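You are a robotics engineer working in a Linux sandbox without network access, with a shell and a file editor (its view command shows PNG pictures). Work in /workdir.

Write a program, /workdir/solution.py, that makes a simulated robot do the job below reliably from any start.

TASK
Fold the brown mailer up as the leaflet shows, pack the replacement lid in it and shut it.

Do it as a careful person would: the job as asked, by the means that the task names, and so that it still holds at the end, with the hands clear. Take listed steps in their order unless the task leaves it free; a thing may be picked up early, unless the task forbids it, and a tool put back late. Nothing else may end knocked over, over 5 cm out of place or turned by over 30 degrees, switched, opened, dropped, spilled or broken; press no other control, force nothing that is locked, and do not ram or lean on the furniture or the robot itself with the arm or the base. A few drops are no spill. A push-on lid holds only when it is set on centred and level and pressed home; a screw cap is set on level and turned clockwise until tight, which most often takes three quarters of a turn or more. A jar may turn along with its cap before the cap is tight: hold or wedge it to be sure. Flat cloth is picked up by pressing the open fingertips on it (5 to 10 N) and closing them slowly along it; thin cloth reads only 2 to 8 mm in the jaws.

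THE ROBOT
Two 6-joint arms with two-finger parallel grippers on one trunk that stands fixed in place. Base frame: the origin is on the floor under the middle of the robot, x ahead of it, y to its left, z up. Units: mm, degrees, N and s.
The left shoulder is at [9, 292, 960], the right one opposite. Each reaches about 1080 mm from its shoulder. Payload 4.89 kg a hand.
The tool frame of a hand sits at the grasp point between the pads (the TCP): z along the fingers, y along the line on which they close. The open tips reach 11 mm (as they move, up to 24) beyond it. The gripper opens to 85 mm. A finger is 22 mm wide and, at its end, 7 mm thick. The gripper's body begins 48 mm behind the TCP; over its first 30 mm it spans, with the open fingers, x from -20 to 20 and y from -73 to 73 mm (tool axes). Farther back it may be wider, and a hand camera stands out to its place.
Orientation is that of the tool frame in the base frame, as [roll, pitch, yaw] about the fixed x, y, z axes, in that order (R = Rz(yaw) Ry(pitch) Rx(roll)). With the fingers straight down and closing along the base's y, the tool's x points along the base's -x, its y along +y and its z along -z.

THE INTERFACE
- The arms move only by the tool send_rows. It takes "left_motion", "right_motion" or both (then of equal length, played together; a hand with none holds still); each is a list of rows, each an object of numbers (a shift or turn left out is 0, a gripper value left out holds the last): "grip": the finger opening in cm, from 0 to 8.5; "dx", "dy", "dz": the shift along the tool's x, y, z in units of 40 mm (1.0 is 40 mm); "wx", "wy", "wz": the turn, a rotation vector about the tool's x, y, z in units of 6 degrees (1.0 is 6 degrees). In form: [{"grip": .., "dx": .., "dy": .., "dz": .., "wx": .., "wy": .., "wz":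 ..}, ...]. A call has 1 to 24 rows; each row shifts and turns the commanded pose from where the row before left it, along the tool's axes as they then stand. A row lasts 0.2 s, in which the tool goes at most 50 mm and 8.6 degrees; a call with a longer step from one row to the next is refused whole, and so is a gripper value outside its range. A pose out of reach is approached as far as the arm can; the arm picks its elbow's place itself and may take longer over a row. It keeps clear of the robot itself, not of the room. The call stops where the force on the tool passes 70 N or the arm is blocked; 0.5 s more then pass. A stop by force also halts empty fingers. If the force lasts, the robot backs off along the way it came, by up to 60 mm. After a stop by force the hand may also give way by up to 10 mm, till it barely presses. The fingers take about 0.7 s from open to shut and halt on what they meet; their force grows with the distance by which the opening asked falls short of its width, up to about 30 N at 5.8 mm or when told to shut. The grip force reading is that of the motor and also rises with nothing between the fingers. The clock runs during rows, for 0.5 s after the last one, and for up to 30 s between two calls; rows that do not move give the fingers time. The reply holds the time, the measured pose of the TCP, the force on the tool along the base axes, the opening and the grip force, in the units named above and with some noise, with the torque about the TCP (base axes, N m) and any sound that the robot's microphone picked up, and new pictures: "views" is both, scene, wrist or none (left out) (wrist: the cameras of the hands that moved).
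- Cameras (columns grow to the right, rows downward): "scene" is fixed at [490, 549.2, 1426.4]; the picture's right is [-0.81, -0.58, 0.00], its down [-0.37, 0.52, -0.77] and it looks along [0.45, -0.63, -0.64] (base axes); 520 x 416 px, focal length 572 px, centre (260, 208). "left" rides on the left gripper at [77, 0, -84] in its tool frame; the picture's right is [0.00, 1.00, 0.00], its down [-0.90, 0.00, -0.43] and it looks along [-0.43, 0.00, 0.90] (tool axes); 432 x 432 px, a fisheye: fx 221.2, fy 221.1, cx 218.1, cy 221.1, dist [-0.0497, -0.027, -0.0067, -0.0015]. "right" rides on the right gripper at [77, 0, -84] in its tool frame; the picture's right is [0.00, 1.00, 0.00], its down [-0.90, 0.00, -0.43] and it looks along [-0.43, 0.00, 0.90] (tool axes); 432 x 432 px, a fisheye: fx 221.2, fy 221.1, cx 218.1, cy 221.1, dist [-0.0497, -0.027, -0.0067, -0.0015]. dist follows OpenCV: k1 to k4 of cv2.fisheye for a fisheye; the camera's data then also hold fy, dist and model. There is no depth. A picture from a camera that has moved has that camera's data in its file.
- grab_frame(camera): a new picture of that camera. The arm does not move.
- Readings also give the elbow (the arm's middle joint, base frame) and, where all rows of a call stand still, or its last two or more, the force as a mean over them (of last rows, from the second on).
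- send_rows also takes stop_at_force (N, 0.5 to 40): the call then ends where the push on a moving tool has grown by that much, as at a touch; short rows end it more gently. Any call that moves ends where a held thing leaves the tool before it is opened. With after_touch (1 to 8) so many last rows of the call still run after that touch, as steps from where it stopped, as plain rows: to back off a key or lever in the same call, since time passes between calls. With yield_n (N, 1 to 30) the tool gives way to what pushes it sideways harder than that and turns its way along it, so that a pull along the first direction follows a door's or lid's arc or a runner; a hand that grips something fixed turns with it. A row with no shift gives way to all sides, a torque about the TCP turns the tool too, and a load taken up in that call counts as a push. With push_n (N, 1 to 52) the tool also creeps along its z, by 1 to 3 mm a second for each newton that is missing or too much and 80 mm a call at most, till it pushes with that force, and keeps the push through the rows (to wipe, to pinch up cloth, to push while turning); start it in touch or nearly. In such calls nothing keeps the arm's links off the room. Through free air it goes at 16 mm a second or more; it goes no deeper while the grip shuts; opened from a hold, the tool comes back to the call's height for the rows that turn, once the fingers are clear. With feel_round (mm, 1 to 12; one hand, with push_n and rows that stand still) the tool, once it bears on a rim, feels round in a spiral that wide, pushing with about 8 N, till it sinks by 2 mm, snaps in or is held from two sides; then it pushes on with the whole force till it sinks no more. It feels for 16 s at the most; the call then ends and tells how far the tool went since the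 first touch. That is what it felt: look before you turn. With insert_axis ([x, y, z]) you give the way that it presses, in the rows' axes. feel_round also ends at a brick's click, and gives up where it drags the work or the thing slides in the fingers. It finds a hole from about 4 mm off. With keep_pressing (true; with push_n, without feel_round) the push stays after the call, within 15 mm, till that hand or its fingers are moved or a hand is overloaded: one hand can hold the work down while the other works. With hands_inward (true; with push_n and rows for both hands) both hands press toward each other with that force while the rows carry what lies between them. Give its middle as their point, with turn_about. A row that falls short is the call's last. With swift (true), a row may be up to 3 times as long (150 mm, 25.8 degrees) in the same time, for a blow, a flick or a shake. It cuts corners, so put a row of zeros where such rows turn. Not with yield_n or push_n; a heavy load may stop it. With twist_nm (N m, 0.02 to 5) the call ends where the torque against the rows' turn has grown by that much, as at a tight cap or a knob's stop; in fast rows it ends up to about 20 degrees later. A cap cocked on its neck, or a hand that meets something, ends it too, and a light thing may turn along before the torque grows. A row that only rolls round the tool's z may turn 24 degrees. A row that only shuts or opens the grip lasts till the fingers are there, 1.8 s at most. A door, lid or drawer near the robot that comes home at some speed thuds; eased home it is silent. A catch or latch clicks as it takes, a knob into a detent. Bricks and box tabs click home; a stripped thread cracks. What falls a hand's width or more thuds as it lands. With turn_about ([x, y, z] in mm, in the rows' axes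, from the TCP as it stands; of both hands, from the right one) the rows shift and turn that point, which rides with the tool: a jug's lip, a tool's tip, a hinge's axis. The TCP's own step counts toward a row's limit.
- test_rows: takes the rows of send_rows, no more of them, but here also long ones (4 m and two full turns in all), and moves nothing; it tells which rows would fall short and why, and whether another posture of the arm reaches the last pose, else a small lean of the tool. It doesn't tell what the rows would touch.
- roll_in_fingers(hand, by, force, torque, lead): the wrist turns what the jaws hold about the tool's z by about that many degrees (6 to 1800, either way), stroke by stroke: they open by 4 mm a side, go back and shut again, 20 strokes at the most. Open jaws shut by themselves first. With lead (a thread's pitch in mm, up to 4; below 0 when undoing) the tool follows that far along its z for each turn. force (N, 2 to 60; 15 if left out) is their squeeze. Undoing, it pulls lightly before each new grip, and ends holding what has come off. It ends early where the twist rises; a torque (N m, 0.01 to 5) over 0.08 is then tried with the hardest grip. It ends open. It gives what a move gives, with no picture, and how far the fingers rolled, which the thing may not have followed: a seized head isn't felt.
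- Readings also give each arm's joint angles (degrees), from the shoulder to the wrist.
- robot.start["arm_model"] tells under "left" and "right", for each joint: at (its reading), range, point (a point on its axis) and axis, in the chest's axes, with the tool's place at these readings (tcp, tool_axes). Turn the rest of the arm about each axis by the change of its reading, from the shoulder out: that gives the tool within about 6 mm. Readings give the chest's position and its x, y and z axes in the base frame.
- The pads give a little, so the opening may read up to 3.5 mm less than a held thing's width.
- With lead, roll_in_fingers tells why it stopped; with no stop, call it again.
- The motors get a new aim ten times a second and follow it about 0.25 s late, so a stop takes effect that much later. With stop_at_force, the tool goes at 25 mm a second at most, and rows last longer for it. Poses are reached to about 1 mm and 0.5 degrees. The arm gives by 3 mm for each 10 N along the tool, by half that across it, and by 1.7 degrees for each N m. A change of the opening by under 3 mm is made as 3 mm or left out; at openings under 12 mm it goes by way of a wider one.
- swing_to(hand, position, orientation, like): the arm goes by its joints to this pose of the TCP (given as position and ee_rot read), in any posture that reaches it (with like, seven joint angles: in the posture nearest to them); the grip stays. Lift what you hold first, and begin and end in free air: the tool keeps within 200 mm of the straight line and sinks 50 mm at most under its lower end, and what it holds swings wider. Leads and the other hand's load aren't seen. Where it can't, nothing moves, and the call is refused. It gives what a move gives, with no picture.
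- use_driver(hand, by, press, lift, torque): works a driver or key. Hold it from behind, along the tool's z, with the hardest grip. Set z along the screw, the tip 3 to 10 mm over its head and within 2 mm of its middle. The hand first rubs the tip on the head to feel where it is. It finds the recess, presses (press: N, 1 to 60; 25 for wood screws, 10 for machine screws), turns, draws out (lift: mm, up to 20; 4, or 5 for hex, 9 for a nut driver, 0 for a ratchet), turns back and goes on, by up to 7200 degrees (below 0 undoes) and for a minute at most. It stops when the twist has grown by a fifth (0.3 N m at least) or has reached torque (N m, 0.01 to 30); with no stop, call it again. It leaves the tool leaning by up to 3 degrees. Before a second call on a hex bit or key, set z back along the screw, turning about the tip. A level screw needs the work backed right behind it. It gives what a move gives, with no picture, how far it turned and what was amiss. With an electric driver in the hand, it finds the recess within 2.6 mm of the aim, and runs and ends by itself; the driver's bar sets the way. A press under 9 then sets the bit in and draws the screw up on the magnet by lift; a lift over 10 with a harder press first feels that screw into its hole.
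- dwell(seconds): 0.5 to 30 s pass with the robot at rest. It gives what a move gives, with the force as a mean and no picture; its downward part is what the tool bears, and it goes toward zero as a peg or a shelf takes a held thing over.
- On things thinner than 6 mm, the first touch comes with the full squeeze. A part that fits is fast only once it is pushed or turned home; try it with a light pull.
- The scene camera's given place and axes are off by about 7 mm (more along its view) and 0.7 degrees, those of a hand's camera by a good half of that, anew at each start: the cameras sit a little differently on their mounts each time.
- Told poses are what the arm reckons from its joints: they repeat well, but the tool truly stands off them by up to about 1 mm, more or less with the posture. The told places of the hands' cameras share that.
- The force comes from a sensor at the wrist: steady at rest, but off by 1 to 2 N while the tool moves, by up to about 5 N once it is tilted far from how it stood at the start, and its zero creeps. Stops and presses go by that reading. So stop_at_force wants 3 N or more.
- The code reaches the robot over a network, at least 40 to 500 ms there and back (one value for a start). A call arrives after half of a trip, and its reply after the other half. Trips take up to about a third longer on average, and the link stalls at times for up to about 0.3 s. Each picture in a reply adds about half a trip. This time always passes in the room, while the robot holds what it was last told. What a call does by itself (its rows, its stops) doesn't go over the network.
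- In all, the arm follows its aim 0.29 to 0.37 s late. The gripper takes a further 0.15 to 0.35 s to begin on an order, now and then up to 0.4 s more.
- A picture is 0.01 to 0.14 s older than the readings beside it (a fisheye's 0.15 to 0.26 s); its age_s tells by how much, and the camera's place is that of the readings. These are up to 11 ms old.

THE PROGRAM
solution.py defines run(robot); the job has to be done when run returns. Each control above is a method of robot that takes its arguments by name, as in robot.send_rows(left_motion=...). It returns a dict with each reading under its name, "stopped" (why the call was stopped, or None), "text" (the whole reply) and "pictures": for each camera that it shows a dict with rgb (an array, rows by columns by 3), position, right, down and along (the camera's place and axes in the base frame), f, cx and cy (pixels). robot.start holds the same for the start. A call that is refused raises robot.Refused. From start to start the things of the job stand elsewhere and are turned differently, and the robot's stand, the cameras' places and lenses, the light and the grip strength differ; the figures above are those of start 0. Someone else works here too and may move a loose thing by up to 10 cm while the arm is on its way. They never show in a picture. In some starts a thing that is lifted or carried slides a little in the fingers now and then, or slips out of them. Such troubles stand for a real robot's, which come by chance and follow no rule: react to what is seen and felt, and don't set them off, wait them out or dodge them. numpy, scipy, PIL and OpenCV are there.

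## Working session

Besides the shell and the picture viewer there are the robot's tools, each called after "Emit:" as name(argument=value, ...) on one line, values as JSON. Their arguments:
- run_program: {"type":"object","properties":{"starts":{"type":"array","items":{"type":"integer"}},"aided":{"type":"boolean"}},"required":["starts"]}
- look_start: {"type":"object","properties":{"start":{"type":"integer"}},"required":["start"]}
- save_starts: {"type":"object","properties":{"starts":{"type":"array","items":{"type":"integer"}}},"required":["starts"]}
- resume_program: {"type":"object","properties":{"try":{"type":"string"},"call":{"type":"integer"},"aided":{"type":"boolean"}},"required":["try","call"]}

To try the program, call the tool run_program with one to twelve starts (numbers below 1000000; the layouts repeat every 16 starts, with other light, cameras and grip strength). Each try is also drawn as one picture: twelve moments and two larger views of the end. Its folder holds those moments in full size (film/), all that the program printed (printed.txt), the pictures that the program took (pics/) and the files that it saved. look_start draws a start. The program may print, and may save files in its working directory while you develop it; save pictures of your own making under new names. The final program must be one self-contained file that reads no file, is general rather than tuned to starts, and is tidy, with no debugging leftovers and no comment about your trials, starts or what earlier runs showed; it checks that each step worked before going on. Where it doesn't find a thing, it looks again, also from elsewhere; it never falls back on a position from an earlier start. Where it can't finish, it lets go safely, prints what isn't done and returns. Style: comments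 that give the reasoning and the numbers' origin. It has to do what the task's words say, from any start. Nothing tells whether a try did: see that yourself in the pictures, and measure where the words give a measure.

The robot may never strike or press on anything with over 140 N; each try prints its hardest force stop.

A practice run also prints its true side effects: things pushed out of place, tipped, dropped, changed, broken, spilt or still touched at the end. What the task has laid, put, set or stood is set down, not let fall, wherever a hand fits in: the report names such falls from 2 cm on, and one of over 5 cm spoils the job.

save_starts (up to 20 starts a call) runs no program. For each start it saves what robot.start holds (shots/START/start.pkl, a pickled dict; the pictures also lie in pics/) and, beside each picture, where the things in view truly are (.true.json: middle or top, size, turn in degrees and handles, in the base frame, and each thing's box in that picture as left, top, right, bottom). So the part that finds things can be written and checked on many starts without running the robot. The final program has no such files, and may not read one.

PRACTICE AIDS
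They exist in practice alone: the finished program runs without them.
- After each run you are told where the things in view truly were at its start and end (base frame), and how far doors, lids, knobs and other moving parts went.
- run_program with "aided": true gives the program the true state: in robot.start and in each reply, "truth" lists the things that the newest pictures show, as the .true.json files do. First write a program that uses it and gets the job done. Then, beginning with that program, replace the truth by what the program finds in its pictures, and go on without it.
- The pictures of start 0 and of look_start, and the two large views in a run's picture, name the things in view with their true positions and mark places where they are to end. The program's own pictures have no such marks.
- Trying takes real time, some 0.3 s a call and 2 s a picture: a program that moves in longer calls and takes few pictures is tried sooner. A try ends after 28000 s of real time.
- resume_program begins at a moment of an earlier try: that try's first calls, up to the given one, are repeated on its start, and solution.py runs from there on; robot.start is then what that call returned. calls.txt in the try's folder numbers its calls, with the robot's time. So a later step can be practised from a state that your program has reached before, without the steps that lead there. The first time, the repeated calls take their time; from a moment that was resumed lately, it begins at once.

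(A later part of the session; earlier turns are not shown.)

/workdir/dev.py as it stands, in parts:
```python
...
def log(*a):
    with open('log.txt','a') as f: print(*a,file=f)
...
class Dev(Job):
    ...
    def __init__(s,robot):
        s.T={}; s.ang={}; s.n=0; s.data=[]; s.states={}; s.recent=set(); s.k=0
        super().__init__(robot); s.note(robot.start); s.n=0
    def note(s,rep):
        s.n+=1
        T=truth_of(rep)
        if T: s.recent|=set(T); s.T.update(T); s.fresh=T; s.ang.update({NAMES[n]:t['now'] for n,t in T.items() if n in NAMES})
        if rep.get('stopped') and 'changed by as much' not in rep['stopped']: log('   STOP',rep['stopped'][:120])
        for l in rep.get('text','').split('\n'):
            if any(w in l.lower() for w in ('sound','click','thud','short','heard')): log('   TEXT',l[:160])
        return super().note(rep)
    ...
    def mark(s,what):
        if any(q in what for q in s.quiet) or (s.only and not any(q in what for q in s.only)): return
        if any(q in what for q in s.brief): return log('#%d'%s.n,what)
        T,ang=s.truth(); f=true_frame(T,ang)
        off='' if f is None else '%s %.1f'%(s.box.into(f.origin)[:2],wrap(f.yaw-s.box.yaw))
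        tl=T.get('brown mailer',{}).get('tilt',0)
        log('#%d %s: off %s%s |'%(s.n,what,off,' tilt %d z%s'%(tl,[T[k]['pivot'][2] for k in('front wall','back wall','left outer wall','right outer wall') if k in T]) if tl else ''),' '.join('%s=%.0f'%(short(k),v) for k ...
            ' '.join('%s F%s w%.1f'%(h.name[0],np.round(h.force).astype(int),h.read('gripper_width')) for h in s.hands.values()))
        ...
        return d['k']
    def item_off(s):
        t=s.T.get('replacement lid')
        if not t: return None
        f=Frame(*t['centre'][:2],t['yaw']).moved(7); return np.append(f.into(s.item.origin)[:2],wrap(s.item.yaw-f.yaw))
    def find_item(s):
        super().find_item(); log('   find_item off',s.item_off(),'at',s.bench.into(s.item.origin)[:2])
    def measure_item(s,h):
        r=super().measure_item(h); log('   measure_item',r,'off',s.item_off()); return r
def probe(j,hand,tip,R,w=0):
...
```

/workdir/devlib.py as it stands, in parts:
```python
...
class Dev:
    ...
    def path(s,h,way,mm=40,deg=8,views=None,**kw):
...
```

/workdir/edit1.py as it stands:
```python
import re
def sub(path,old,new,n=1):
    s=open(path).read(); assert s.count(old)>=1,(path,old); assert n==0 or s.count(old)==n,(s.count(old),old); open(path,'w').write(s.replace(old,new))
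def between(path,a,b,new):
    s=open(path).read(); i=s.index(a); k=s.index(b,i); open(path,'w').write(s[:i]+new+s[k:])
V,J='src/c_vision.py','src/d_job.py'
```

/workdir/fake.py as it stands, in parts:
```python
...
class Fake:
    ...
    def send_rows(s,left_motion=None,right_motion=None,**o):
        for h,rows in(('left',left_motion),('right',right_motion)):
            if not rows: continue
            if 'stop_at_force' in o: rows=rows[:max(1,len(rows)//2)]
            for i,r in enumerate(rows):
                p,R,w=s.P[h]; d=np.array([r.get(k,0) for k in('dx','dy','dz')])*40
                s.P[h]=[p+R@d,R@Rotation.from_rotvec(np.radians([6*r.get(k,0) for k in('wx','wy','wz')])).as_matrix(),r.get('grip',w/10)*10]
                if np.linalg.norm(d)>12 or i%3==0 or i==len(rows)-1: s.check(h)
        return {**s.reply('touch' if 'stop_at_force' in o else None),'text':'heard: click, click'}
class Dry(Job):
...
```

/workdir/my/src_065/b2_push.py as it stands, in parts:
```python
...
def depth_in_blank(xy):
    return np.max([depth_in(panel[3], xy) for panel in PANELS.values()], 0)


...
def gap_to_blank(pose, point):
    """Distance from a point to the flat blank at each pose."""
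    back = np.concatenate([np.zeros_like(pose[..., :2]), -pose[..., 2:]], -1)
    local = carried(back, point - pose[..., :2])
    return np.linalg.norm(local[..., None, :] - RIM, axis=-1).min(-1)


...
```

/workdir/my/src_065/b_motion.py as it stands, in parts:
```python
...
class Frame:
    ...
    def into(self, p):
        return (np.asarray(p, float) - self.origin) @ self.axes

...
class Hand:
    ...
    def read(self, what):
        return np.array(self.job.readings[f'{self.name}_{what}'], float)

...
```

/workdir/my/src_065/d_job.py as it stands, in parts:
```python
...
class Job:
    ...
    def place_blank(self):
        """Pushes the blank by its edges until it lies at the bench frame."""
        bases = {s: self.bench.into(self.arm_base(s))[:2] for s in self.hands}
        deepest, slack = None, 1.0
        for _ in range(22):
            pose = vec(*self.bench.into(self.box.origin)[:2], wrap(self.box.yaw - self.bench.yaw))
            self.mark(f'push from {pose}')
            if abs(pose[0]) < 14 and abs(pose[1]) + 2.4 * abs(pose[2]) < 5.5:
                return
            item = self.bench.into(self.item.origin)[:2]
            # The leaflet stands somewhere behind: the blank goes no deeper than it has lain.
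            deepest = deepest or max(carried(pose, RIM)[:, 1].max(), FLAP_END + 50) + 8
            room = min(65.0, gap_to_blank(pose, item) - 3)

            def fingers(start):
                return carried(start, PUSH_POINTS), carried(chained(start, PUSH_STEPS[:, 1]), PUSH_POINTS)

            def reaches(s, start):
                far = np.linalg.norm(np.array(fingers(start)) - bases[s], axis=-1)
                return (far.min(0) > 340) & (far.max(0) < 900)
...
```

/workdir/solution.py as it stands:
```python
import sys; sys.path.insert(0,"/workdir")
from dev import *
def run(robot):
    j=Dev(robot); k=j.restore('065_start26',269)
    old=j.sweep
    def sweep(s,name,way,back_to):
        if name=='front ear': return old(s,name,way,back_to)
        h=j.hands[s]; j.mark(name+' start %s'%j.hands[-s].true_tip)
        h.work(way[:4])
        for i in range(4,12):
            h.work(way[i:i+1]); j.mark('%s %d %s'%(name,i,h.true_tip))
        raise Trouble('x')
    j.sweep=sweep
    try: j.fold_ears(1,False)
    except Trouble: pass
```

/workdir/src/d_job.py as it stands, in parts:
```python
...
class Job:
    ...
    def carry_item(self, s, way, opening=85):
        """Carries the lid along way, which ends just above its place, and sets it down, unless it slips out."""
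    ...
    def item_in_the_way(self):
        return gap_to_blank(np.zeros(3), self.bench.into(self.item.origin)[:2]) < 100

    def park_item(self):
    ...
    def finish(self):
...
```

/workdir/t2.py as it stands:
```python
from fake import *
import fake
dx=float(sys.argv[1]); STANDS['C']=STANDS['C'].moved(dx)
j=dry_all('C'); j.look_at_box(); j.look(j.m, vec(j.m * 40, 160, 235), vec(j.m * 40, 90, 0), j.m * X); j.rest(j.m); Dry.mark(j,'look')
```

```bash
cd /workdir && cat > e.py <<'EOF'
from edit1 import *
sub(J,"        return gap_to_blank(np.zeros(3), self.bench.into(self.item.origin)[:2]) < 100\n",
"        item = self.bench.into(self.item.origin)[:2]\n        return depth_in_blank(item) > 0 or gap_to_blank(np.zeros(3), item) < 100\n")
EOF
python3 e.py; python3 t1.py 2 | grep -E '^(4|8|14|3) |FAIL'; python3 t1.py 3 | grep -E '^(4|8|14|3) |FAIL'
python3 - <<'EOF'
import re
s=open('/workdir/dev.py').read()
s=s.replace("        if T: s.recent|=set(T);","""        for nm in ('replacement lid',):
            if nm in T and nm in s.T and np.linalg.norm(np.subtract(T[nm]['centre'],s.T[nm]['centre']))>8 and not s.carrying: log('   MOVED',nm,s.T[nm]['centre'],T[nm]['centre'])
        if 'replacement lid' in T: s.carrying=False
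        if T: s.recent|=set(T);""")
s=s.replace("s.recent=set(); s.k=0","s.recent=set(); s.k=0; s.carrying=False")
s=s.replace("    def item_off(s):","    def carry_item(s,*a):\n        super().carry_item(*a); s.carrying=True\n    def item_off(s):")
s=s.replace("log('   find_item off',s.item_off(),'at',s.bench.into(s.item.origin)[:2])","log('   item',s.item_off(),'at',s.bench.into(s.item.origin)[:2])").replace("log('   measure_item',r,'off',s.item_off())","log('   meas',r,s.item_off())")
open('/workdir/dev.py','w').write(s)
EOF
cat > my/solution_full_dev.py <<'EOF'
import sys; sys.path.insert(0,'/workdir')
from dev import *
def run(robot):
    j=Dev(robot); j.quiet=('flat 1','item close 1','item 1'); j.only=('survey','item ','flat','trouble','push from')
    try: j.finish()
    except Trouble as e:
        log('TROUBLE',e); j.mark('trouble')
EOF
cp my/solution_full_dev.py solution.py; python3 t2.py 0 2>&1 | cut -c1-220 | head -8
```

```text
3 [-133.9  151.7   52.6] park ok L126 L126 L126 gap 97 clutter 77/103 2s
4 [-152.5  160.1   -9. ] park ok L161 L96 L19 gap 121 clutter 168/30 2s
8 [-293.2  157.2    8.2] park ok L161 L161 L96 L26 gap 123 clutter 90/8 2s
14 [-204.7  137.2  -42.4] park ok L161 L126 L51 L7 gap 104 clutter 163/130 3s
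3 [-133.9  151.7   52.6] park ok L126 L126 L126 L51 gap 90 clutter 82/103 3s
4 [-152.5  160.1   -9. ] park ok L161 L36 L71 L19 L7 gap 117 clutter 168/30 3s
8 [-293.2  157.2    8.2] park ok L161 L161 L96 L7 gap 127 clutter 114/8 3s
14 [-204.7  137.2  -42.4] park ok L161 L96 L96 R14 gap 81 clutter 168/130 3s
C 0 raising the back :: 
C 1 raising the fron :: 
Traceback (most recent call last):
  File "/workdir/t2.py", line 4, in <module>
    j=dry_all('C'); j.look_at_box(); j.look(j.m, vec(j.m * 40, 160, 235), vec(j.m * 40, 90, 0), j.m * X); j.rest(j.m); Dry.mark(j,'look')
  File "/workdir/fake.py", line 73, in dry_all
    step(*how); Dry.mark(j,f'{k} {what[:16]}')
    ~~~~^^^^^^
```

```bash
cd /workdir && sed -i "s/if 'stop_at_force' in o: rows=/if o.get('stop_at_force',9)<8: rows=/; s/'touch' if 'stop_at_force' in o else None/'touch' if o.get('stop_at_force',9)<8 else None/" fake.py && sed -i 's/j.look_at_box(); j.look(j.m.*j.m \* X); j.rest/j.look_at_box(True); j.rest/' t2.py && python3 t2.py 0 2>&1 | cut -c1-220
```

```text
C 0 raising the back :: 
C 1 raising the fron :: 
C 2 folding the firs :: l:wall=20[133 51 16]
C 3 folding the othe :: l:hands=19[-63 -30 27] l:near=24[-107  21  22]
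C 4 raising a side w :: 
C 5 raising a side w :: 
C 6 rolling a side w :: l:hands=11[81 0 12] l:arms w2.w2=13[81 0 12]
C 7 rolling a side w :: 
C 8 folding a wing :: 
C 9 folding a wing :: 
C 10 folding the tuck :: 
C 12 lowering the lid :: 
C 13 tucking the flap :: 
C look :: 
```

Emit:
run_program(starts=[24,26,30,25], aided=true)

```text
start 24: the program ran to its end; ended at 1874 s after 940 calls; force stops 0; side effects: none; picture: runs/070_start24/film.png
truly, at the start (base frame, mm): brown mailer middle [469.0, 646.0, 741.0], turned -37.0 degrees; replacement lid middle [594.0, 353.0, 756.0], turned 47.0 degrees; brown mailer inside top [471.0, 649.0, 743.0], turned -37.0 degrees; brown mailer left inner wall middle [320.0, 759.0, 741.0], turned to 0.0 degrees (shut 90.0, open 0.0); brown mailer left wall top middle [345.0, 739.0, 741.0], turned to 0.0 degrees (shut 90.0, open 0.0); brown mailer left outer wall middle [371.0, 720.0, 741.0], turned to -0.0 degrees (shut 90.0, open 0.0); brown mailer left back ear middle [428.0, 783.0, 741.0], turned to 0.0 degrees (shut 90.0, open 0.0); brown mailer left front ear middle [326.0, 648.0, 741.0], turned to -0.0 degrees (shut 90.0, open 0.0); brown mailer left lid wing middle [489.0, 844.0, 741.0], turned to 0.0 degrees (shut 90.0, open 0.0); brown mailer back wall middle [520.0, 715.0, 741.0], turned to -0.0 degrees (shut 90.0, open 0.0); brown mailer front wall middle [417.0, 578.0, 741.0], turned to 0.0 degrees (shut 90.0, open 0.0); brown mailer lid middle [571.0, 781.0, 741.0], turned to -0.0 degrees (shut 90.0, open 0.0); brown mailer tuck flap middle [619.0, 845.0, 741.0], turned to -0.0 degrees (shut 90.0, open 0.0); brown mailer right outer wall middle [566.0, 572.0, 741.0], turned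 to -0.0 degrees (shut 90.0, open 0.0); brown mailer right back ear middle [611.0, 644.0, 741.0], turned to 0.0 degrees (shut 90.0, open 0.0); brown mailer right front ear middle [510.0, 510.0, 741.0], turned to -0.0 degrees (shut 90.0, open 0.0)
truly, at the end (base frame, mm): brown mailer middle [591.0, 360.0, 741.0], turned -41.0 degrees; replacement lid middle [579.0, 353.0, 759.0], turned 19.0 degrees; brown mailer inside top [594.0, 363.0, 743.0], turned -41.0 degrees; brown mailer left lid wing middle [535.0, 418.0, 832.0], turned to 95.2 degrees (shut 90.0, open 0.0); brown mailer left wall top middle [523.0, 420.0, 799.0], turned to 92.8 degrees (shut 90.0, open 0.0); brown mailer lid middle [607.0, 379.0, 844.0], turned to 35.6 degrees (shut 90.0, open 0.0); brown mailer tuck flap middle [570.0, 336.0, 880.0], turned to 72.5 degrees (shut 90.0, open 0.0); brown mailer left outer wall middle [521.0, 422.0, 771.0], turned to 89.5 degrees (shut 90.0, open 0.0); brown mailer left inner wall middle [526.0, 417.0, 771.0], turned to 86.5 degrees (shut 90.0, open 0.0); brown mailer back wall middle [628.0, 403.0, 771.0], turned to 90.2 degrees (shut 90.0, open 0.0); leaflet middle [790.0, 833.0, 873.0], turned -63.0 degrees; brown mailer front wall middle [553.0, 318.0, 770.0], turned to 89.2 degrees (shut 90.0, open 0.0); brown mailer right wall top middle [659.0, 301.0, 800.0], turned to 87.4 degrees (shut 90.0, open 0.0); brown mailer right inner wall middle [656.0, 303.0, 771.0], turned to 91.9 degrees (shut 90.0, open 0.0)
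truly, parts that move: brown mailer left inner wall turns from 90 (shut) to 0 (open) degrees: 0 at the start, 0 to 110 on the way, 86.5 at the end; brown mailer left wall top turns from 90 (shut) to 0 (open) degrees: 0 at the start, 0 to 99.6 on the way, 92.8 at the end; brown mailer left outer wall turns from 90 (shut) to 0 (open) degrees: -0 at the start, -0 to 90.4 on the way, 89.5 at the end; brown mailer left back ear turns from 90 (shut) to 0 (open) degrees: 0 at the start, -45.4 to 150.9 on the way, 89.5 at the end; brown mailer left front ear turns from 90 (shut) to 0 (open) degrees: -0 at the start, -27.1 to 144.5 on the way, 89.5 at the end; brown mailer left lid wing turns from 90 (shut) to 0 (open) degrees: 0 at the start, 0 to 160 on the way, 95.2 at the end; brown mailer back wall turns from 90 (shut) to 0 (open) degrees: -0 at the start, -0 to 151.1 on the way, 90.2 at the end; brown mailer front wall turns from 90 (shut) to 0 (open) degrees: 0 at the start, 0 to 146.1 on the way, 89.2 at the end

start 26: the program ran to its end; ended at 2186 s after 967 calls; force stops 0; side effects: none; picture: runs/070_start26/film.png
truly, at the start (base frame, mm): brown mailer middle [732.0, -92.0, 741.0], turned -67.0 degrees; replacement lid middle [686.0, -339.0, 756.0], turned 31.0 degrees; brown mailer inside top [735.0, -91.0, 743.0], turned -67.0 degrees; brown mailer right front ear middle [699.0, -231.0, 741.0], turned to -0.0 degrees (shut 90.0, open 0.0); brown mailer left inner wall middle [659.0, 80.0, 741.0], turned to 0.0 degrees (shut 90.0, open 0.0); brown mailer left front ear middle [610.0, -19.0, 741.0], turned to -0.0 degrees (shut 90.0, open 0.0); brown mailer left wall top middle [672.0, 51.0, 741.0], turned to 0.0 degrees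 (shut 90.0, open 0.0); brown mailer left outer wall middle [684.0, 21.0, 741.0], turned to -0.0 degrees (shut 90.0, open 0.0); brown mailer right inner wall middle [804.0, -264.0, 741.0], turned to 0.0 degrees (shut 90.0, open 0.0); brown mailer right wall top middle [792.0, -235.0, 741.0], turned to 0.0 degrees (shut 90.0, open 0.0); brown mailer right outer wall middle [779.0, -205.0, 741.0], turned to -0.0 degrees (shut 90.0, open 0.0); brown mailer front wall middle [653.0, -125.0, 741.0], turned to 0.0 degrees (shut 90.0, open 0.0); brown mailer left back ear middle [765.0, 46.0, 741.0], turned to 0.0 degrees (shut 90.0, open 0.0); brown mailer right back ear middle [854.0, -165.0, 741.0], turned to 0.0 degrees (shut 90.0, open 0.0); brown mailer left lid wing middle [849.0, 69.0, 741.0], turned to 0.0 degrees (shut 90.0, open 0.0); brown mailer back wall middle [811.0, -59.0, 741.0], turned to -0.0 degrees (shut 90.0, open 0.0)
truly, at the end (base frame, mm): brown mailer middle [677.0, 252.0, 741.0], turned -85.0 degrees; replacement lid middle [664.0, 253.0, 759.0], turned 33.0 degrees; brown mailer inside top [681.0, 253.0, 743.0], turned -85.0 degrees; brown mailer left lid wing middle [676.0, 333.0, 832.0], turned to 95.0 degrees (shut 90.0, open 0.0); brown mailer left wall top middle [669.0, 342.0, 799.0], turned to 93.3 degrees (shut 90.0, open 0.0); brown mailer left outer wall middle [669.0, 345.0, 771.0], turned to 89.5 degrees (shut 90.0, open 0.0); brown mailer tuck flap middle [645.0, 249.0, 880.0], turned to 73.1 degrees (shut 90.0, open 0.0); brown mailer left inner wall middle [669.0, 338.0, 771.0], turned to 85.9 degrees (shut 90.0, open 0.0); brown mailer lid middle [701.0, 255.0, 844.0], turned to 35.7 degrees (shut 90.0, open 0.0); brown mailer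 front wall middle [621.0, 247.0, 770.0], turned to 89.2 degrees (shut 90.0, open 0.0)
truly, parts that move: brown mailer right front ear turns from 90 (shut) to 0 (open) degrees: -0 at the start, -43.2 to 153.3 on the way, 89.5 at the end; brown mailer left inner wall turns from 90 (shut) to 0 (open) degrees: 0 at the start, 0 to 99.9 on the way, 85.9 at the end; brown mailer left front ear turns from 90 (shut) to 0 (open) degrees: -0 at the start, -43.2 to 144 on the way, 89.5 at the end; brown mailer left wall top turns from 90 (shut) to 0 (open) degrees: 0 at the start, -0.1 to 99.5 on the way, 93.3 at the end; brown mailer left outer wall turns from 90 (shut) to 0 (open) degrees: -0 at the start, -0 to 90.4 on the way, 89.5 at the end; brown mailer right inner wall turns from 90 (shut) to 0 (open) degrees: 0 at the start, 0 to 109.7 on the way, 92.7 at the end; brown mailer right wall top turns from 90 (shut) to 0 (open) degrees: 0 at the start, 0 to 98.2 on the way, 86.6 at the end; brown mailer right outer wall turns from 90 (shut) to 0 (open) degrees: -0 at the start, -0 to 90.7 on the way, 89.5 at the end

start 30: the program ran to its end; ended at 1652 s after 853 calls; force stops 0; side effects: none; picture: runs/070_start30/film.png
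truly, at the start (base frame, mm): brown mailer middle [506.0, 572.0, 741.0], turned -87.0 degrees; replacement lid middle [593.0, 388.0, 756.0], turned -73.0 degrees; brown mailer inside top [510.0, 572.0, 743.0], turned -87.0 degrees; brown mailer front wall middle [421.0, 567.0, 741.0], turned to 0.0 degrees (shut 90.0, open 0.0); brown mailer left front ear middle [416.0, 682.0, 741.0], turned to -0.0 degrees (shut 90.0, open 0.0); brown mailer left outer wall middle [499.0, 694.0, 741.0], turned to -0.0 degrees (shut 90.0, open 0.0); brown mailer back wall middle [592.0, 577.0, 741.0], turned to -0.0 degrees (shut 90.0, open 0.0); brown mailer left wall top middle [498.0, 727.0, 741.0], turned to 0.0 degrees (shut 90.0, open 0.0); brown mailer right front ear middle [428.0, 453.0, 741.0], turned to -0.0 degrees (shut 90.0, open 0.0); brown mailer left back ear middle [584.0, 691.0, 741.0], turned to 0.0 degrees (shut 90.0, open 0.0); brown mailer right outer wall middle [513.0, 450.0, 741.0], turned to -0.0 degrees (shut 90.0, open 0.0); brown mailer left inner wall middle [496.0, 758.0, 741.0], turned to 0.0 degrees (shut 90.0, open 0.0); brown mailer right wall top middle [515.0, 417.0, 741.0], turned to 0.0 degrees (shut 90.0, open 0.0); brown mailer right back ear middle [596.0, 462.0, 741.0], turned to 0.0 degrees (shut 90.0, open 0.0); brown mailer lid middle [675.0, 581.0, 741.0], turned to -0.0 degrees (shut 90.0, open 0.0); brown mailer right inner wall middle [516.0, 386.0, 741.0], turned to 0.0 degrees (shut 90.0, open 0.0)
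truly, at the end (base frame, mm): brown mailer left wall top middle [527.0, 411.0, 799.0], turned to 93.2 degrees (shut 90.0, open 0.0); brown mailer left outer wall middle [525.0, 413.0, 771.0], turned to 89.5 degrees (shut 90.0, open 0.0); brown mailer left inner wall middle [530.0, 408.0, 771.0], turned to 86.0 degrees (shut 90.0, open 0.0); brown mailer back wall middle [631.0, 389.0, 771.0], turned to 91.0 degrees (shut 90.0, open 0.0); brown mailer lid middle [593.0, 349.0, 797.0], turned to 91.4 degrees (shut 90.0, open 0.0); brown mailer front wall middle [553.0, 307.0, 770.0], turned to 89.4 degrees (shut 90.0, open 0.0); brown mailer right wall top middle [658.0, 286.0, 800.0], turned to 89.9 degrees (shut 90.0, open 0.0)
truly, parts that move: brown mailer front wall turns from 90 (shut) to 0 (open) degrees: 0 at the start, 0 to 151.4 on the way, 89.4 at the end; brown mailer left front ear turns from 90 (shut) to 0 (open) degrees: -0 at the start, -46.4 to 148.9 on the way, 89.5 at the end; brown mailer left outer wall turns from 90 (shut) to 0 (open) degrees: -0 at the start, -0 to 90.4 on the way, 89.5 at the end; brown mailer back wall turns from 90 (shut) to 0 (open) degrees: -0 at the start, -0 to 152.4 on the way, 91 at the end; brown mailer left wall top turns from 90 (shut) to 0 (open) degrees: 0 at the start, -0.1 to 99.6 on the way, 93.2 at the end; brown mailer right front ear turns from 90 (shut) to 0 (open) degrees: -0 at the start, -46.4 to 149.2 on the way, 89.5 at the end; brown mailer left back ear turns from 90 (shut) to 0 (open) degrees: 0 at the start, -50.1 to 152.6 on the way, 89.5 at the end; brown mailer right outer wall turns from 90 (shut) to 0 (open) degrees: -0 at the start, -0 to 90.4 on the way, 89.5 at the end

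start 25: the program ran to its end; ended at 1601 s after 844 calls; force stops 0; side effects: none; picture: runs/070_start25/film.png
truly, at the start (base frame, mm): brown mailer middle [456.0, 560.0, 741.0], turned -55.0 degrees; replacement lid middle [681.0, 388.0, 756.0], turned -156.0 degrees; brown mailer inside top [459.0, 562.0, 743.0], turned -55.0 degrees; brown mailer back wall middle [526.0, 609.0, 741.0], turned to -0.0 degrees (shut 90.0, open 0.0); brown mailer lid middle [595.0, 657.0, 741.0], turned to -0.0 degrees (shut 90.0, open 0.0); brown mailer left back ear middle [459.0, 702.0, 741.0], turned to 0.0 degrees (shut 90.0, open 0.0); brown mailer right back ear middle [590.0, 514.0, 741.0], turned to 0.0 degrees (shut 90.0, open 0.0); brown mailer left lid wing middle [537.0, 742.0, 741.0], turned to 0.0 degrees (shut 90.0, open 0.0); brown mailer left outer wall middle [386.0, 661.0, 741.0], turned to -0.0 degrees (shut 90.0, open 0.0); brown mailer right lid wing middle [655.0, 573.0, 741.0], turned to 0.0 degrees (shut 90.0, open 0.0); brown mailer right outer wall middle [526.0, 460.0, 741.0], turned to -0.0 degrees (shut 90.0, open 0.0); brown mailer front wall middle [386.0, 511.0, 741.0], turned to 0.0 degrees (shut 90.0, open 0.0); brown mailer left wall top middle [367.0, 687.0, 741.0], turned to 0.0 degrees (shut 90.0, open 0.0); brown mailer tuck flap middle [661.0, 703.0, 741.0], turned to -0.0 degrees (shut 90.0, open 0.0); brown mailer right wall top middle [544.0, 433.0, 741.0], turned to 0.0 degrees (shut 90.0, open 0.0); brown mailer left front ear middle [321.0, 606.0, 741.0], turned to -0.0 degrees (shut 90.0, open 0.0)
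truly, at the end (base frame, mm): brown mailer left wall top middle [522.0, 416.0, 799.0], turned to 93.1 degrees (shut 90.0, open 0.0); brown mailer left outer wall middle [520.0, 419.0, 771.0], turned to 89.5 degrees (shut 90.0, open 0.0); brown mailer left inner wall middle [525.0, 414.0, 771.0], turned to 86.2 degrees (shut 90.0, open 0.0); brown mailer back wall middle [626.0, 396.0, 771.0], turned to 90.9 degrees (shut 90.0, open 0.0); brown mailer lid middle [589.0, 355.0, 797.0], turned to 91.5 degrees (shut 90.0, open 0.0); brown mailer front wall middle [550.0, 313.0, 770.0], turned to 89.4 degrees (shut 90.0, open 0.0); brown mailer right wall top middle [654.0, 294.0, 800.0], turned to 90.2 degrees (shut 90.0, open 0.0); brown mailer right inner wall middle [652.0, 296.0, 771.0], turned to 89.1 degrees (shut 90.0, open 0.0)
truly, parts that move: brown mailer back wall turns from 90 (shut) to 0 (open) degrees: -0 at the start, -0 to 150.4 on the way, 90.9 at the end; brown mailer lid turns from 90 (shut) to 0 (open) degrees: -0 at the start, -62.3 to 91.5 on the way, 91.5 at the end; brown mailer left back ear turns from 90 (shut) to 0 (open) degrees: 0 at the start, -42.5 to 152.8 on the way, 89.5 at the end; brown mailer right back ear turns from 90 (shut) to 0 (open) degrees: 0 at the start, -42.5 to 151 on the way, 89.5 at the end; brown mailer left lid wing turns from 90 (shut) to 0 (open) degrees: 0 at the start, 0 to 162.1 on the way, 96.6 at the end; brown mailer left outer wall turns from 90 (shut) to 0 (open) degrees: -0 at the start, -0 to 90.4 on the way, 89.5 at the end; brown mailer right lid wing turns from 90 (shut) to 0 (open) degrees: 0 at the start, 0 to 158.3 on the way, 92.9 at the end; brown mailer right outer wall turns from 90 (shut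) to 0 (open) degrees: -0 at the start, -0 to 90.4 on the way, 89.5 at the end
```

```bash
cd /workdir && ./brief 4
```

```text
/workdir/runs/070_start24/
 {#17 survey 1.31 0.86 [ 2.6 -1.6 -4.2  0.1 -0.3 -0.1]} {item [11.5  2.5 13. ] at [ 6.6 55.2]} {meas True [ 2.9 -0.  -7. ]} {#44 item gripped 58.9} {MOVED replacement lid [595.0, 355.0, 758.0] [905.0, 376.0, 771.0]} {MOVED replacement lid [905.0, 376.0, 771.0] [905.0, 376.0, 756.0]} {#46 item carried None True} {item [  4.1  -5.7 -67. ] at [219.6 283.5]} p[-287.2 158.2 7.9] p[-186.1 46.5 17.1] p[-152.8 46.3 0.2] p[ 0.4 27.3 0.2] p[3.8 2.5 0.1] {item [ 19.5  25.5 -67. ] at [189.2 304.2]} {#135 survey far 0.83 [-2.8 -1.8  0. ] [ 1.  -2.1  3.6  0.1 -0.2 -0.1]} {#139 READY bench [556.  329.7 740. ] -44.7148761180285} #225/0: back=88(88) lid=-7(-7) flap=2(3) Lbe=-23(-23) Rbe=-25(-23); #261/1: front=87(87) Lfe=-12(-12) Rfe=-12(-12); #309/2: Rfe=85(88) Rbe=90(92) front=80(80) back=76(77); #377/3: Lfe=85(86) Lbe=93(90) front=88(87) back=89(89); #421/4: Lo=49(48); #458/5: Ro=48(47); {STOP stopped in row 6 (left hand): the held thing left the tool; the commanded pose is now the measured one} {STOP stopped in row 6 (left hand): the held thing left the tool; the commanded pose is now the measured one} {STOP stopped in row 7 (left hand): the held thing left the tool; the commanded pose is now the measured one} #520/6: Ro=90(90) Rt=95(91) Ri=85(88) front=87(87) back=88(89); {STOP stopped in row 6 (left hand): the held thing left the tool; the commanded pose is now the measured one} {STOP stopped in row 6 (left hand): the held thing left the tool; the commanded pose is now the measured one} #588/7: Lo=88(90) Lt=94(93) Li=85(86) front=90(89) back=88(89); #632/8: Rw=97(96); #672/9: Lw=100(96); #710/10: lid=-4(-5) flap=52(54); {item [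  3.1  -7.1 -67. ] at [222.3 288.8]} {meas True [ 3.3 -1.5 -7. ]} {#728 item gripped 58.4} {MOVED replacement lid [907.0, 374.0, 759.0] [729.0, 250.0, 784.0]} {MOVED replacement lid [729.0, 250.0, 784.0] [567.0, 345.0, 826.0]} {MOVED replacement lid [567.0, 345.0, 826.0] [571.0, 349.0, 776.0]} {MOVED replacement lid [571.0, 349.0, 776.0] [571.0, 349.0, 759.0]} {#732 item carried None True} {#746 item in box [np.float32(1.0), np.float32(1.0)]} #762/11:; #787/12: lid=44(45) flap=67(67); {#833 FAILED 13 tucking the fl | m 0.52 0.60 0.85 0.85 | err [-1.2  1.5  0.2] | bench [ 1.3 42.9  2.2] | lid=36(36) flap=72(71)} {#883 FAILED 13 tucking the fl | m 0.51 0.60 0.86 0.87 | err [-1.1  1.4  0.2] | bench [ 1.9 45.2  3.3] | lid=36(36) flap=73(72)} {#937 FAILED 13 tucking the fl | m 0.52 0.60 0.85 0.85 | err [-1.1  1.1  0.2] | bench [ 2.  47.5  3.6] | lid=36(36) flap=73(72)} {TROUBLE it failed three times} {#940 trouble: off [ 1.2 -1. ] -0.1 | Li=86 Lo=90 Lt=93 Lw=95 Ri=92 Rt=87 Rw=96 back=90 flap=72 front=89 lid=36 | l F[3 0 0] w0.0 r F[0 0 0] w36.4}
/workdir/runs/070_start25/
 {#20 survey 1.50 0.85 [ 2.5 -0.2  9.1  0.3 -0.1 -0.1]} {item [ -2.6   2.8 -24. ] at [ 43.1 123.4]} {meas True [-1.2  1.1 -4. ]} {#41 item gripped 58.4} {MOVED replacement lid [681.0, 387.0, 759.0] [915.0, 375.0, 774.0]} {MOVED replacement lid [915.0, 375.0, 774.0] [915.0, 375.0, 756.0]} {#43 item carried None True} {item [ -7.    7.9 136. ] at [224.  282.1]} p[-236.9 92.2 -10.3] p[-147.6 63.2 -11.6] p[-31.4 22.4 -13.1] p[-17.6 -3.4 0.2] p[-1. -1.3 1. ] {item [-23.8   0.2 136. ] at [222.  301.6]} {#125 survey far 0.89 [-1.6  2.9  0. ] [ 0.6 -1.3  2.8 -0.1  0.3  0.2]} {#128 READY bench [560.1 325.9 740. ] -45.079536388020166} #204/0: back=88(87) lid=-8(-8) flap=4(4) Lbe=-20(-20) Rbe=-21(-20); #245/1: front=90(90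) Lfe=-21(-22) Rfe=-22(-22); #289/2: Rfe=89(87) Rbe=93(89) front=80(79) back=76(76); #360/3: Lfe=86(89) Lbe=92(91) front=91(90) back=89(88); #406/4: Lo=50(50); #448/5: Ro=51(50); #514/6: Ro=91(90) Rt=95(93) Ri=85(86) front=88(88) back=88(88); {STOP stopped in row 5 (left hand): the held thing left the tool; the commanded pose is now the measured one} {STOP stopped in row 6 (left hand): the held thing left the tool; the commanded pose is now the measured one} #588/7: Lo=89(90) Lt=94(93) Li=85(86) front=91(89) back=88(89); #630/8: Rw=95(93); #670/9: Lw=102(97); #718/10: lid=-4(-5) flap=52(54); {item [ -6.9   9.7 136. ] at [224.8 282.5]} {meas True [-3.5  2.7 -4. ]} {#739 item gripped 58.8} {MOVED replacement lid [919.0, 372.0, 759.0] [725.0, 230.0, 781.0]} {MOVED replacement lid [725.0, 230.0, 781.0] [588.0, 346.0, 817.0]} {MOVED replacement lid [588.0, 346.0, 817.0] [591.0, 348.0, 775.0]} {MOVED replacement lid [591.0, 348.0, 775.0] [591.0, 348.0, 759.0]} {#743 item carried None True} {#763 item in box [np.float32(1.0), np.float32(1.0)]} #775/11:; #794/12: lid=44(45) flap=69(67); #844/13: lid=89(92) flap=81(88) m0.83;
/workdir/runs/070_start26/
 {#21 survey 1.36 0.85 [ 1.4 -1.7 -0.1 -0.1 -0.2 -0.2]} {item [ 14.4  -3.  -11. ] at [576.8  77.5]} p[336.9 105.9 22.8] p[278.7 68.8 22.1] p[196. 39.9 3.2] p[106.3 18.9 3. ] p[36.7 3.3 3.8] p[14.1 3.2 0.6] p[1.4 0.9 1.2] {item [ 13.5  -2.5 -11. ] at [577.6  75. ]} {#144 survey far 0.80 [-1.6  1.2  0. ] [-3.7 -5.9 13.7 -0.  -0.1  0.1]} {#148 READY bench [627.9 246.8 740. ] -89.81671907462913} #235/0: back=87(86) lid=-10(-9) flap=3(4) Lbe=-17(-18) Rbe=-18(-18); #273/1: front=90(90) Lfe=-21(-22) Rfe=-22(-22); #320/2: Rfe=86(91) Rbe=94(91) front=81(81) back=76(75); #388/3: Lfe=87(86) Lbe=93(91) front=86(85) back=87(88); #429/4: Lo=49(49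); #470/5: Ro=52(50); #537/6: Ro=90(90) Rt=95(90) Ri=85(90) front=87(87) back=88(88); {STOP stopped in row 6 (left hand): the held thing left the tool; the commanded pose is now the measured one} #596/7: Lo=89(90) Lt=94(94) Li=85(86) front=91(89) back=88(89); #634/8: Rw=96(95); #676/9: Lw=97(95); #717/10: lid=-5(-7) flap=55(56); {item [  6.2  -4.8 -11. ] at [583.3  70. ]} {meas True [2.6 0.9 9. ]} {#735 item gripped 58.3} {MOVED replacement lid [684.0, -335.0, 758.0] [636.0, -18.0, 770.0]} {MOVED replacement lid [636.0, -18.0, 770.0] [620.0, 253.0, 833.0]} {MOVED replacement lid [620.0, 253.0, 833.0] [652.0, 255.0, 772.0]} {MOVED replacement lid [652.0, 255.0, 772.0] [652.0, 255.0, 759.0]} {#739 item carried None True} {#759 item in box [np.float32(1.0), np.float32(1.0)]} #773/11:; #796/12: lid=45(45) flap=68(68); {#852 FAILED 13 tucking the fl | m 0.53 0.59 0.84 0.84 | err [-1.8  1.5  0.2] | bench [-8.7 44.2  3.8] | lid=37(36) flap=72(72)} {#905 FAILED 13 tucking the fl | m 0.54 0.59 0.84 0.84 | err [-1.4  2.1  0.1] | bench [-7.5 47.9  4.9] | lid=36(36) flap=73(72)} {#964 FAILED 13 tucking the fl | m 0.54 0.59 0.85 0.85 | err [-1.4  2.   0.3] | bench [-7.  51.3  5.3] | lid=36(36) flap=74(73)} {TROUBLE it failed three times} {#967 trouble: off [ 1.6 -2.2] -0.4 | Li=86 Lo=90 Lt=93 Lw=95 flap=73 front=89 lid=36 | l F[1 0 0] w0.0 r F[ 1 -1  1] w35.9}
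/workdir/runs/070_start30/
 {#14 survey 1.40 0.81 [ 2.  -0.6 10.   0.1 -0.  -0. ]} {item [ 6.4  2.5 13. ] at [-9.9 62.9]} {meas True [ 0.8  1.1 -7. ]} {#33 item gripped 58.9} {MOVED replacement lid [593.0, 389.0, 757.0] [909.0, 375.0, 770.0]} {MOVED replacement lid [909.0, 375.0, 770.0] [909.0, 376.0, 756.0]} {#35 item carried None True} {item [ -7.  -14.2  53. ] at [202.5 270. ]} p[-212.9 135.8 -41.9] p[-93.8 68.8 -21.4] p[-38. 43.8 -7.2] p[-12.2 -0. -4.3] p[7.1 0.6 0.5] {item [ -7.1 -11.9  53. ] at [204.5 272.5]} {#137 survey far 0.91 [-0.3  1.7  0. ] [-3.6  2.3 -0.8  0.  -0.2 -0.1]} {#141 READY bench [560.2 325.2 740. ] -45.112912077114586} #226/0: back=89(88) lid=-9(-9) flap=2(3) Lbe=-26(-26) Rbe=-27(-26); #266/1: front=90(90) Lfe=-22(-23) Rfe=-23(-23); #314/2: Rfe=87(89) Rbe=86(91) front=82(81) back=78(78); #380/3: Lfe=86(88) Lbe=92(91) front=87(87) back=89(90); #419/4: Lo=50(50); #458/5: Ro=51(50); #523/6: Ro=90(90) Rt=95(92) Ri=85(87) front=88(88) back=89(90); {STOP stopped in row 6 (left hand): the held thing left the tool; the commanded pose is now the measured one} {STOP stopped in row 6 (left hand): the held thing left the tool; the commanded pose is now the measured one} #589/7: Lo=89(90) Lt=95(94) Li=85(86) front=89(89) back=89(90); #636/8: Rw=96(95); #679/9: Lw=100(97); #726/10: lid=-4(-5) flap=53(54); {item [11.   8.3 53. ] at [230.  281.9]} {meas True [ 1.7  1.8 -7. ]} {#745 item gripped 58.9} {MOVED replacement lid [911.0, 374.0, 757.0] [745.0, 249.0, 779.0]} {MOVED replacement lid [745.0, 249.0, 779.0] [587.0, 347.0, 824.0]} {MOVED replacement lid [587.0, 347.0, 824.0] [591.0, 350.0, 774.0]} {MOVED replacement lid [591.0, 350.0, 774.0] [591.0, 351.0, 759.0]} {#749 item carried None True} {#767 item in box [np.float32(1.0), np.float32(1.0)]} #782/11:; #804/12: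 lid=44(45) flap=68(67); #853/13: lid=89(91) flap=80(88);
```

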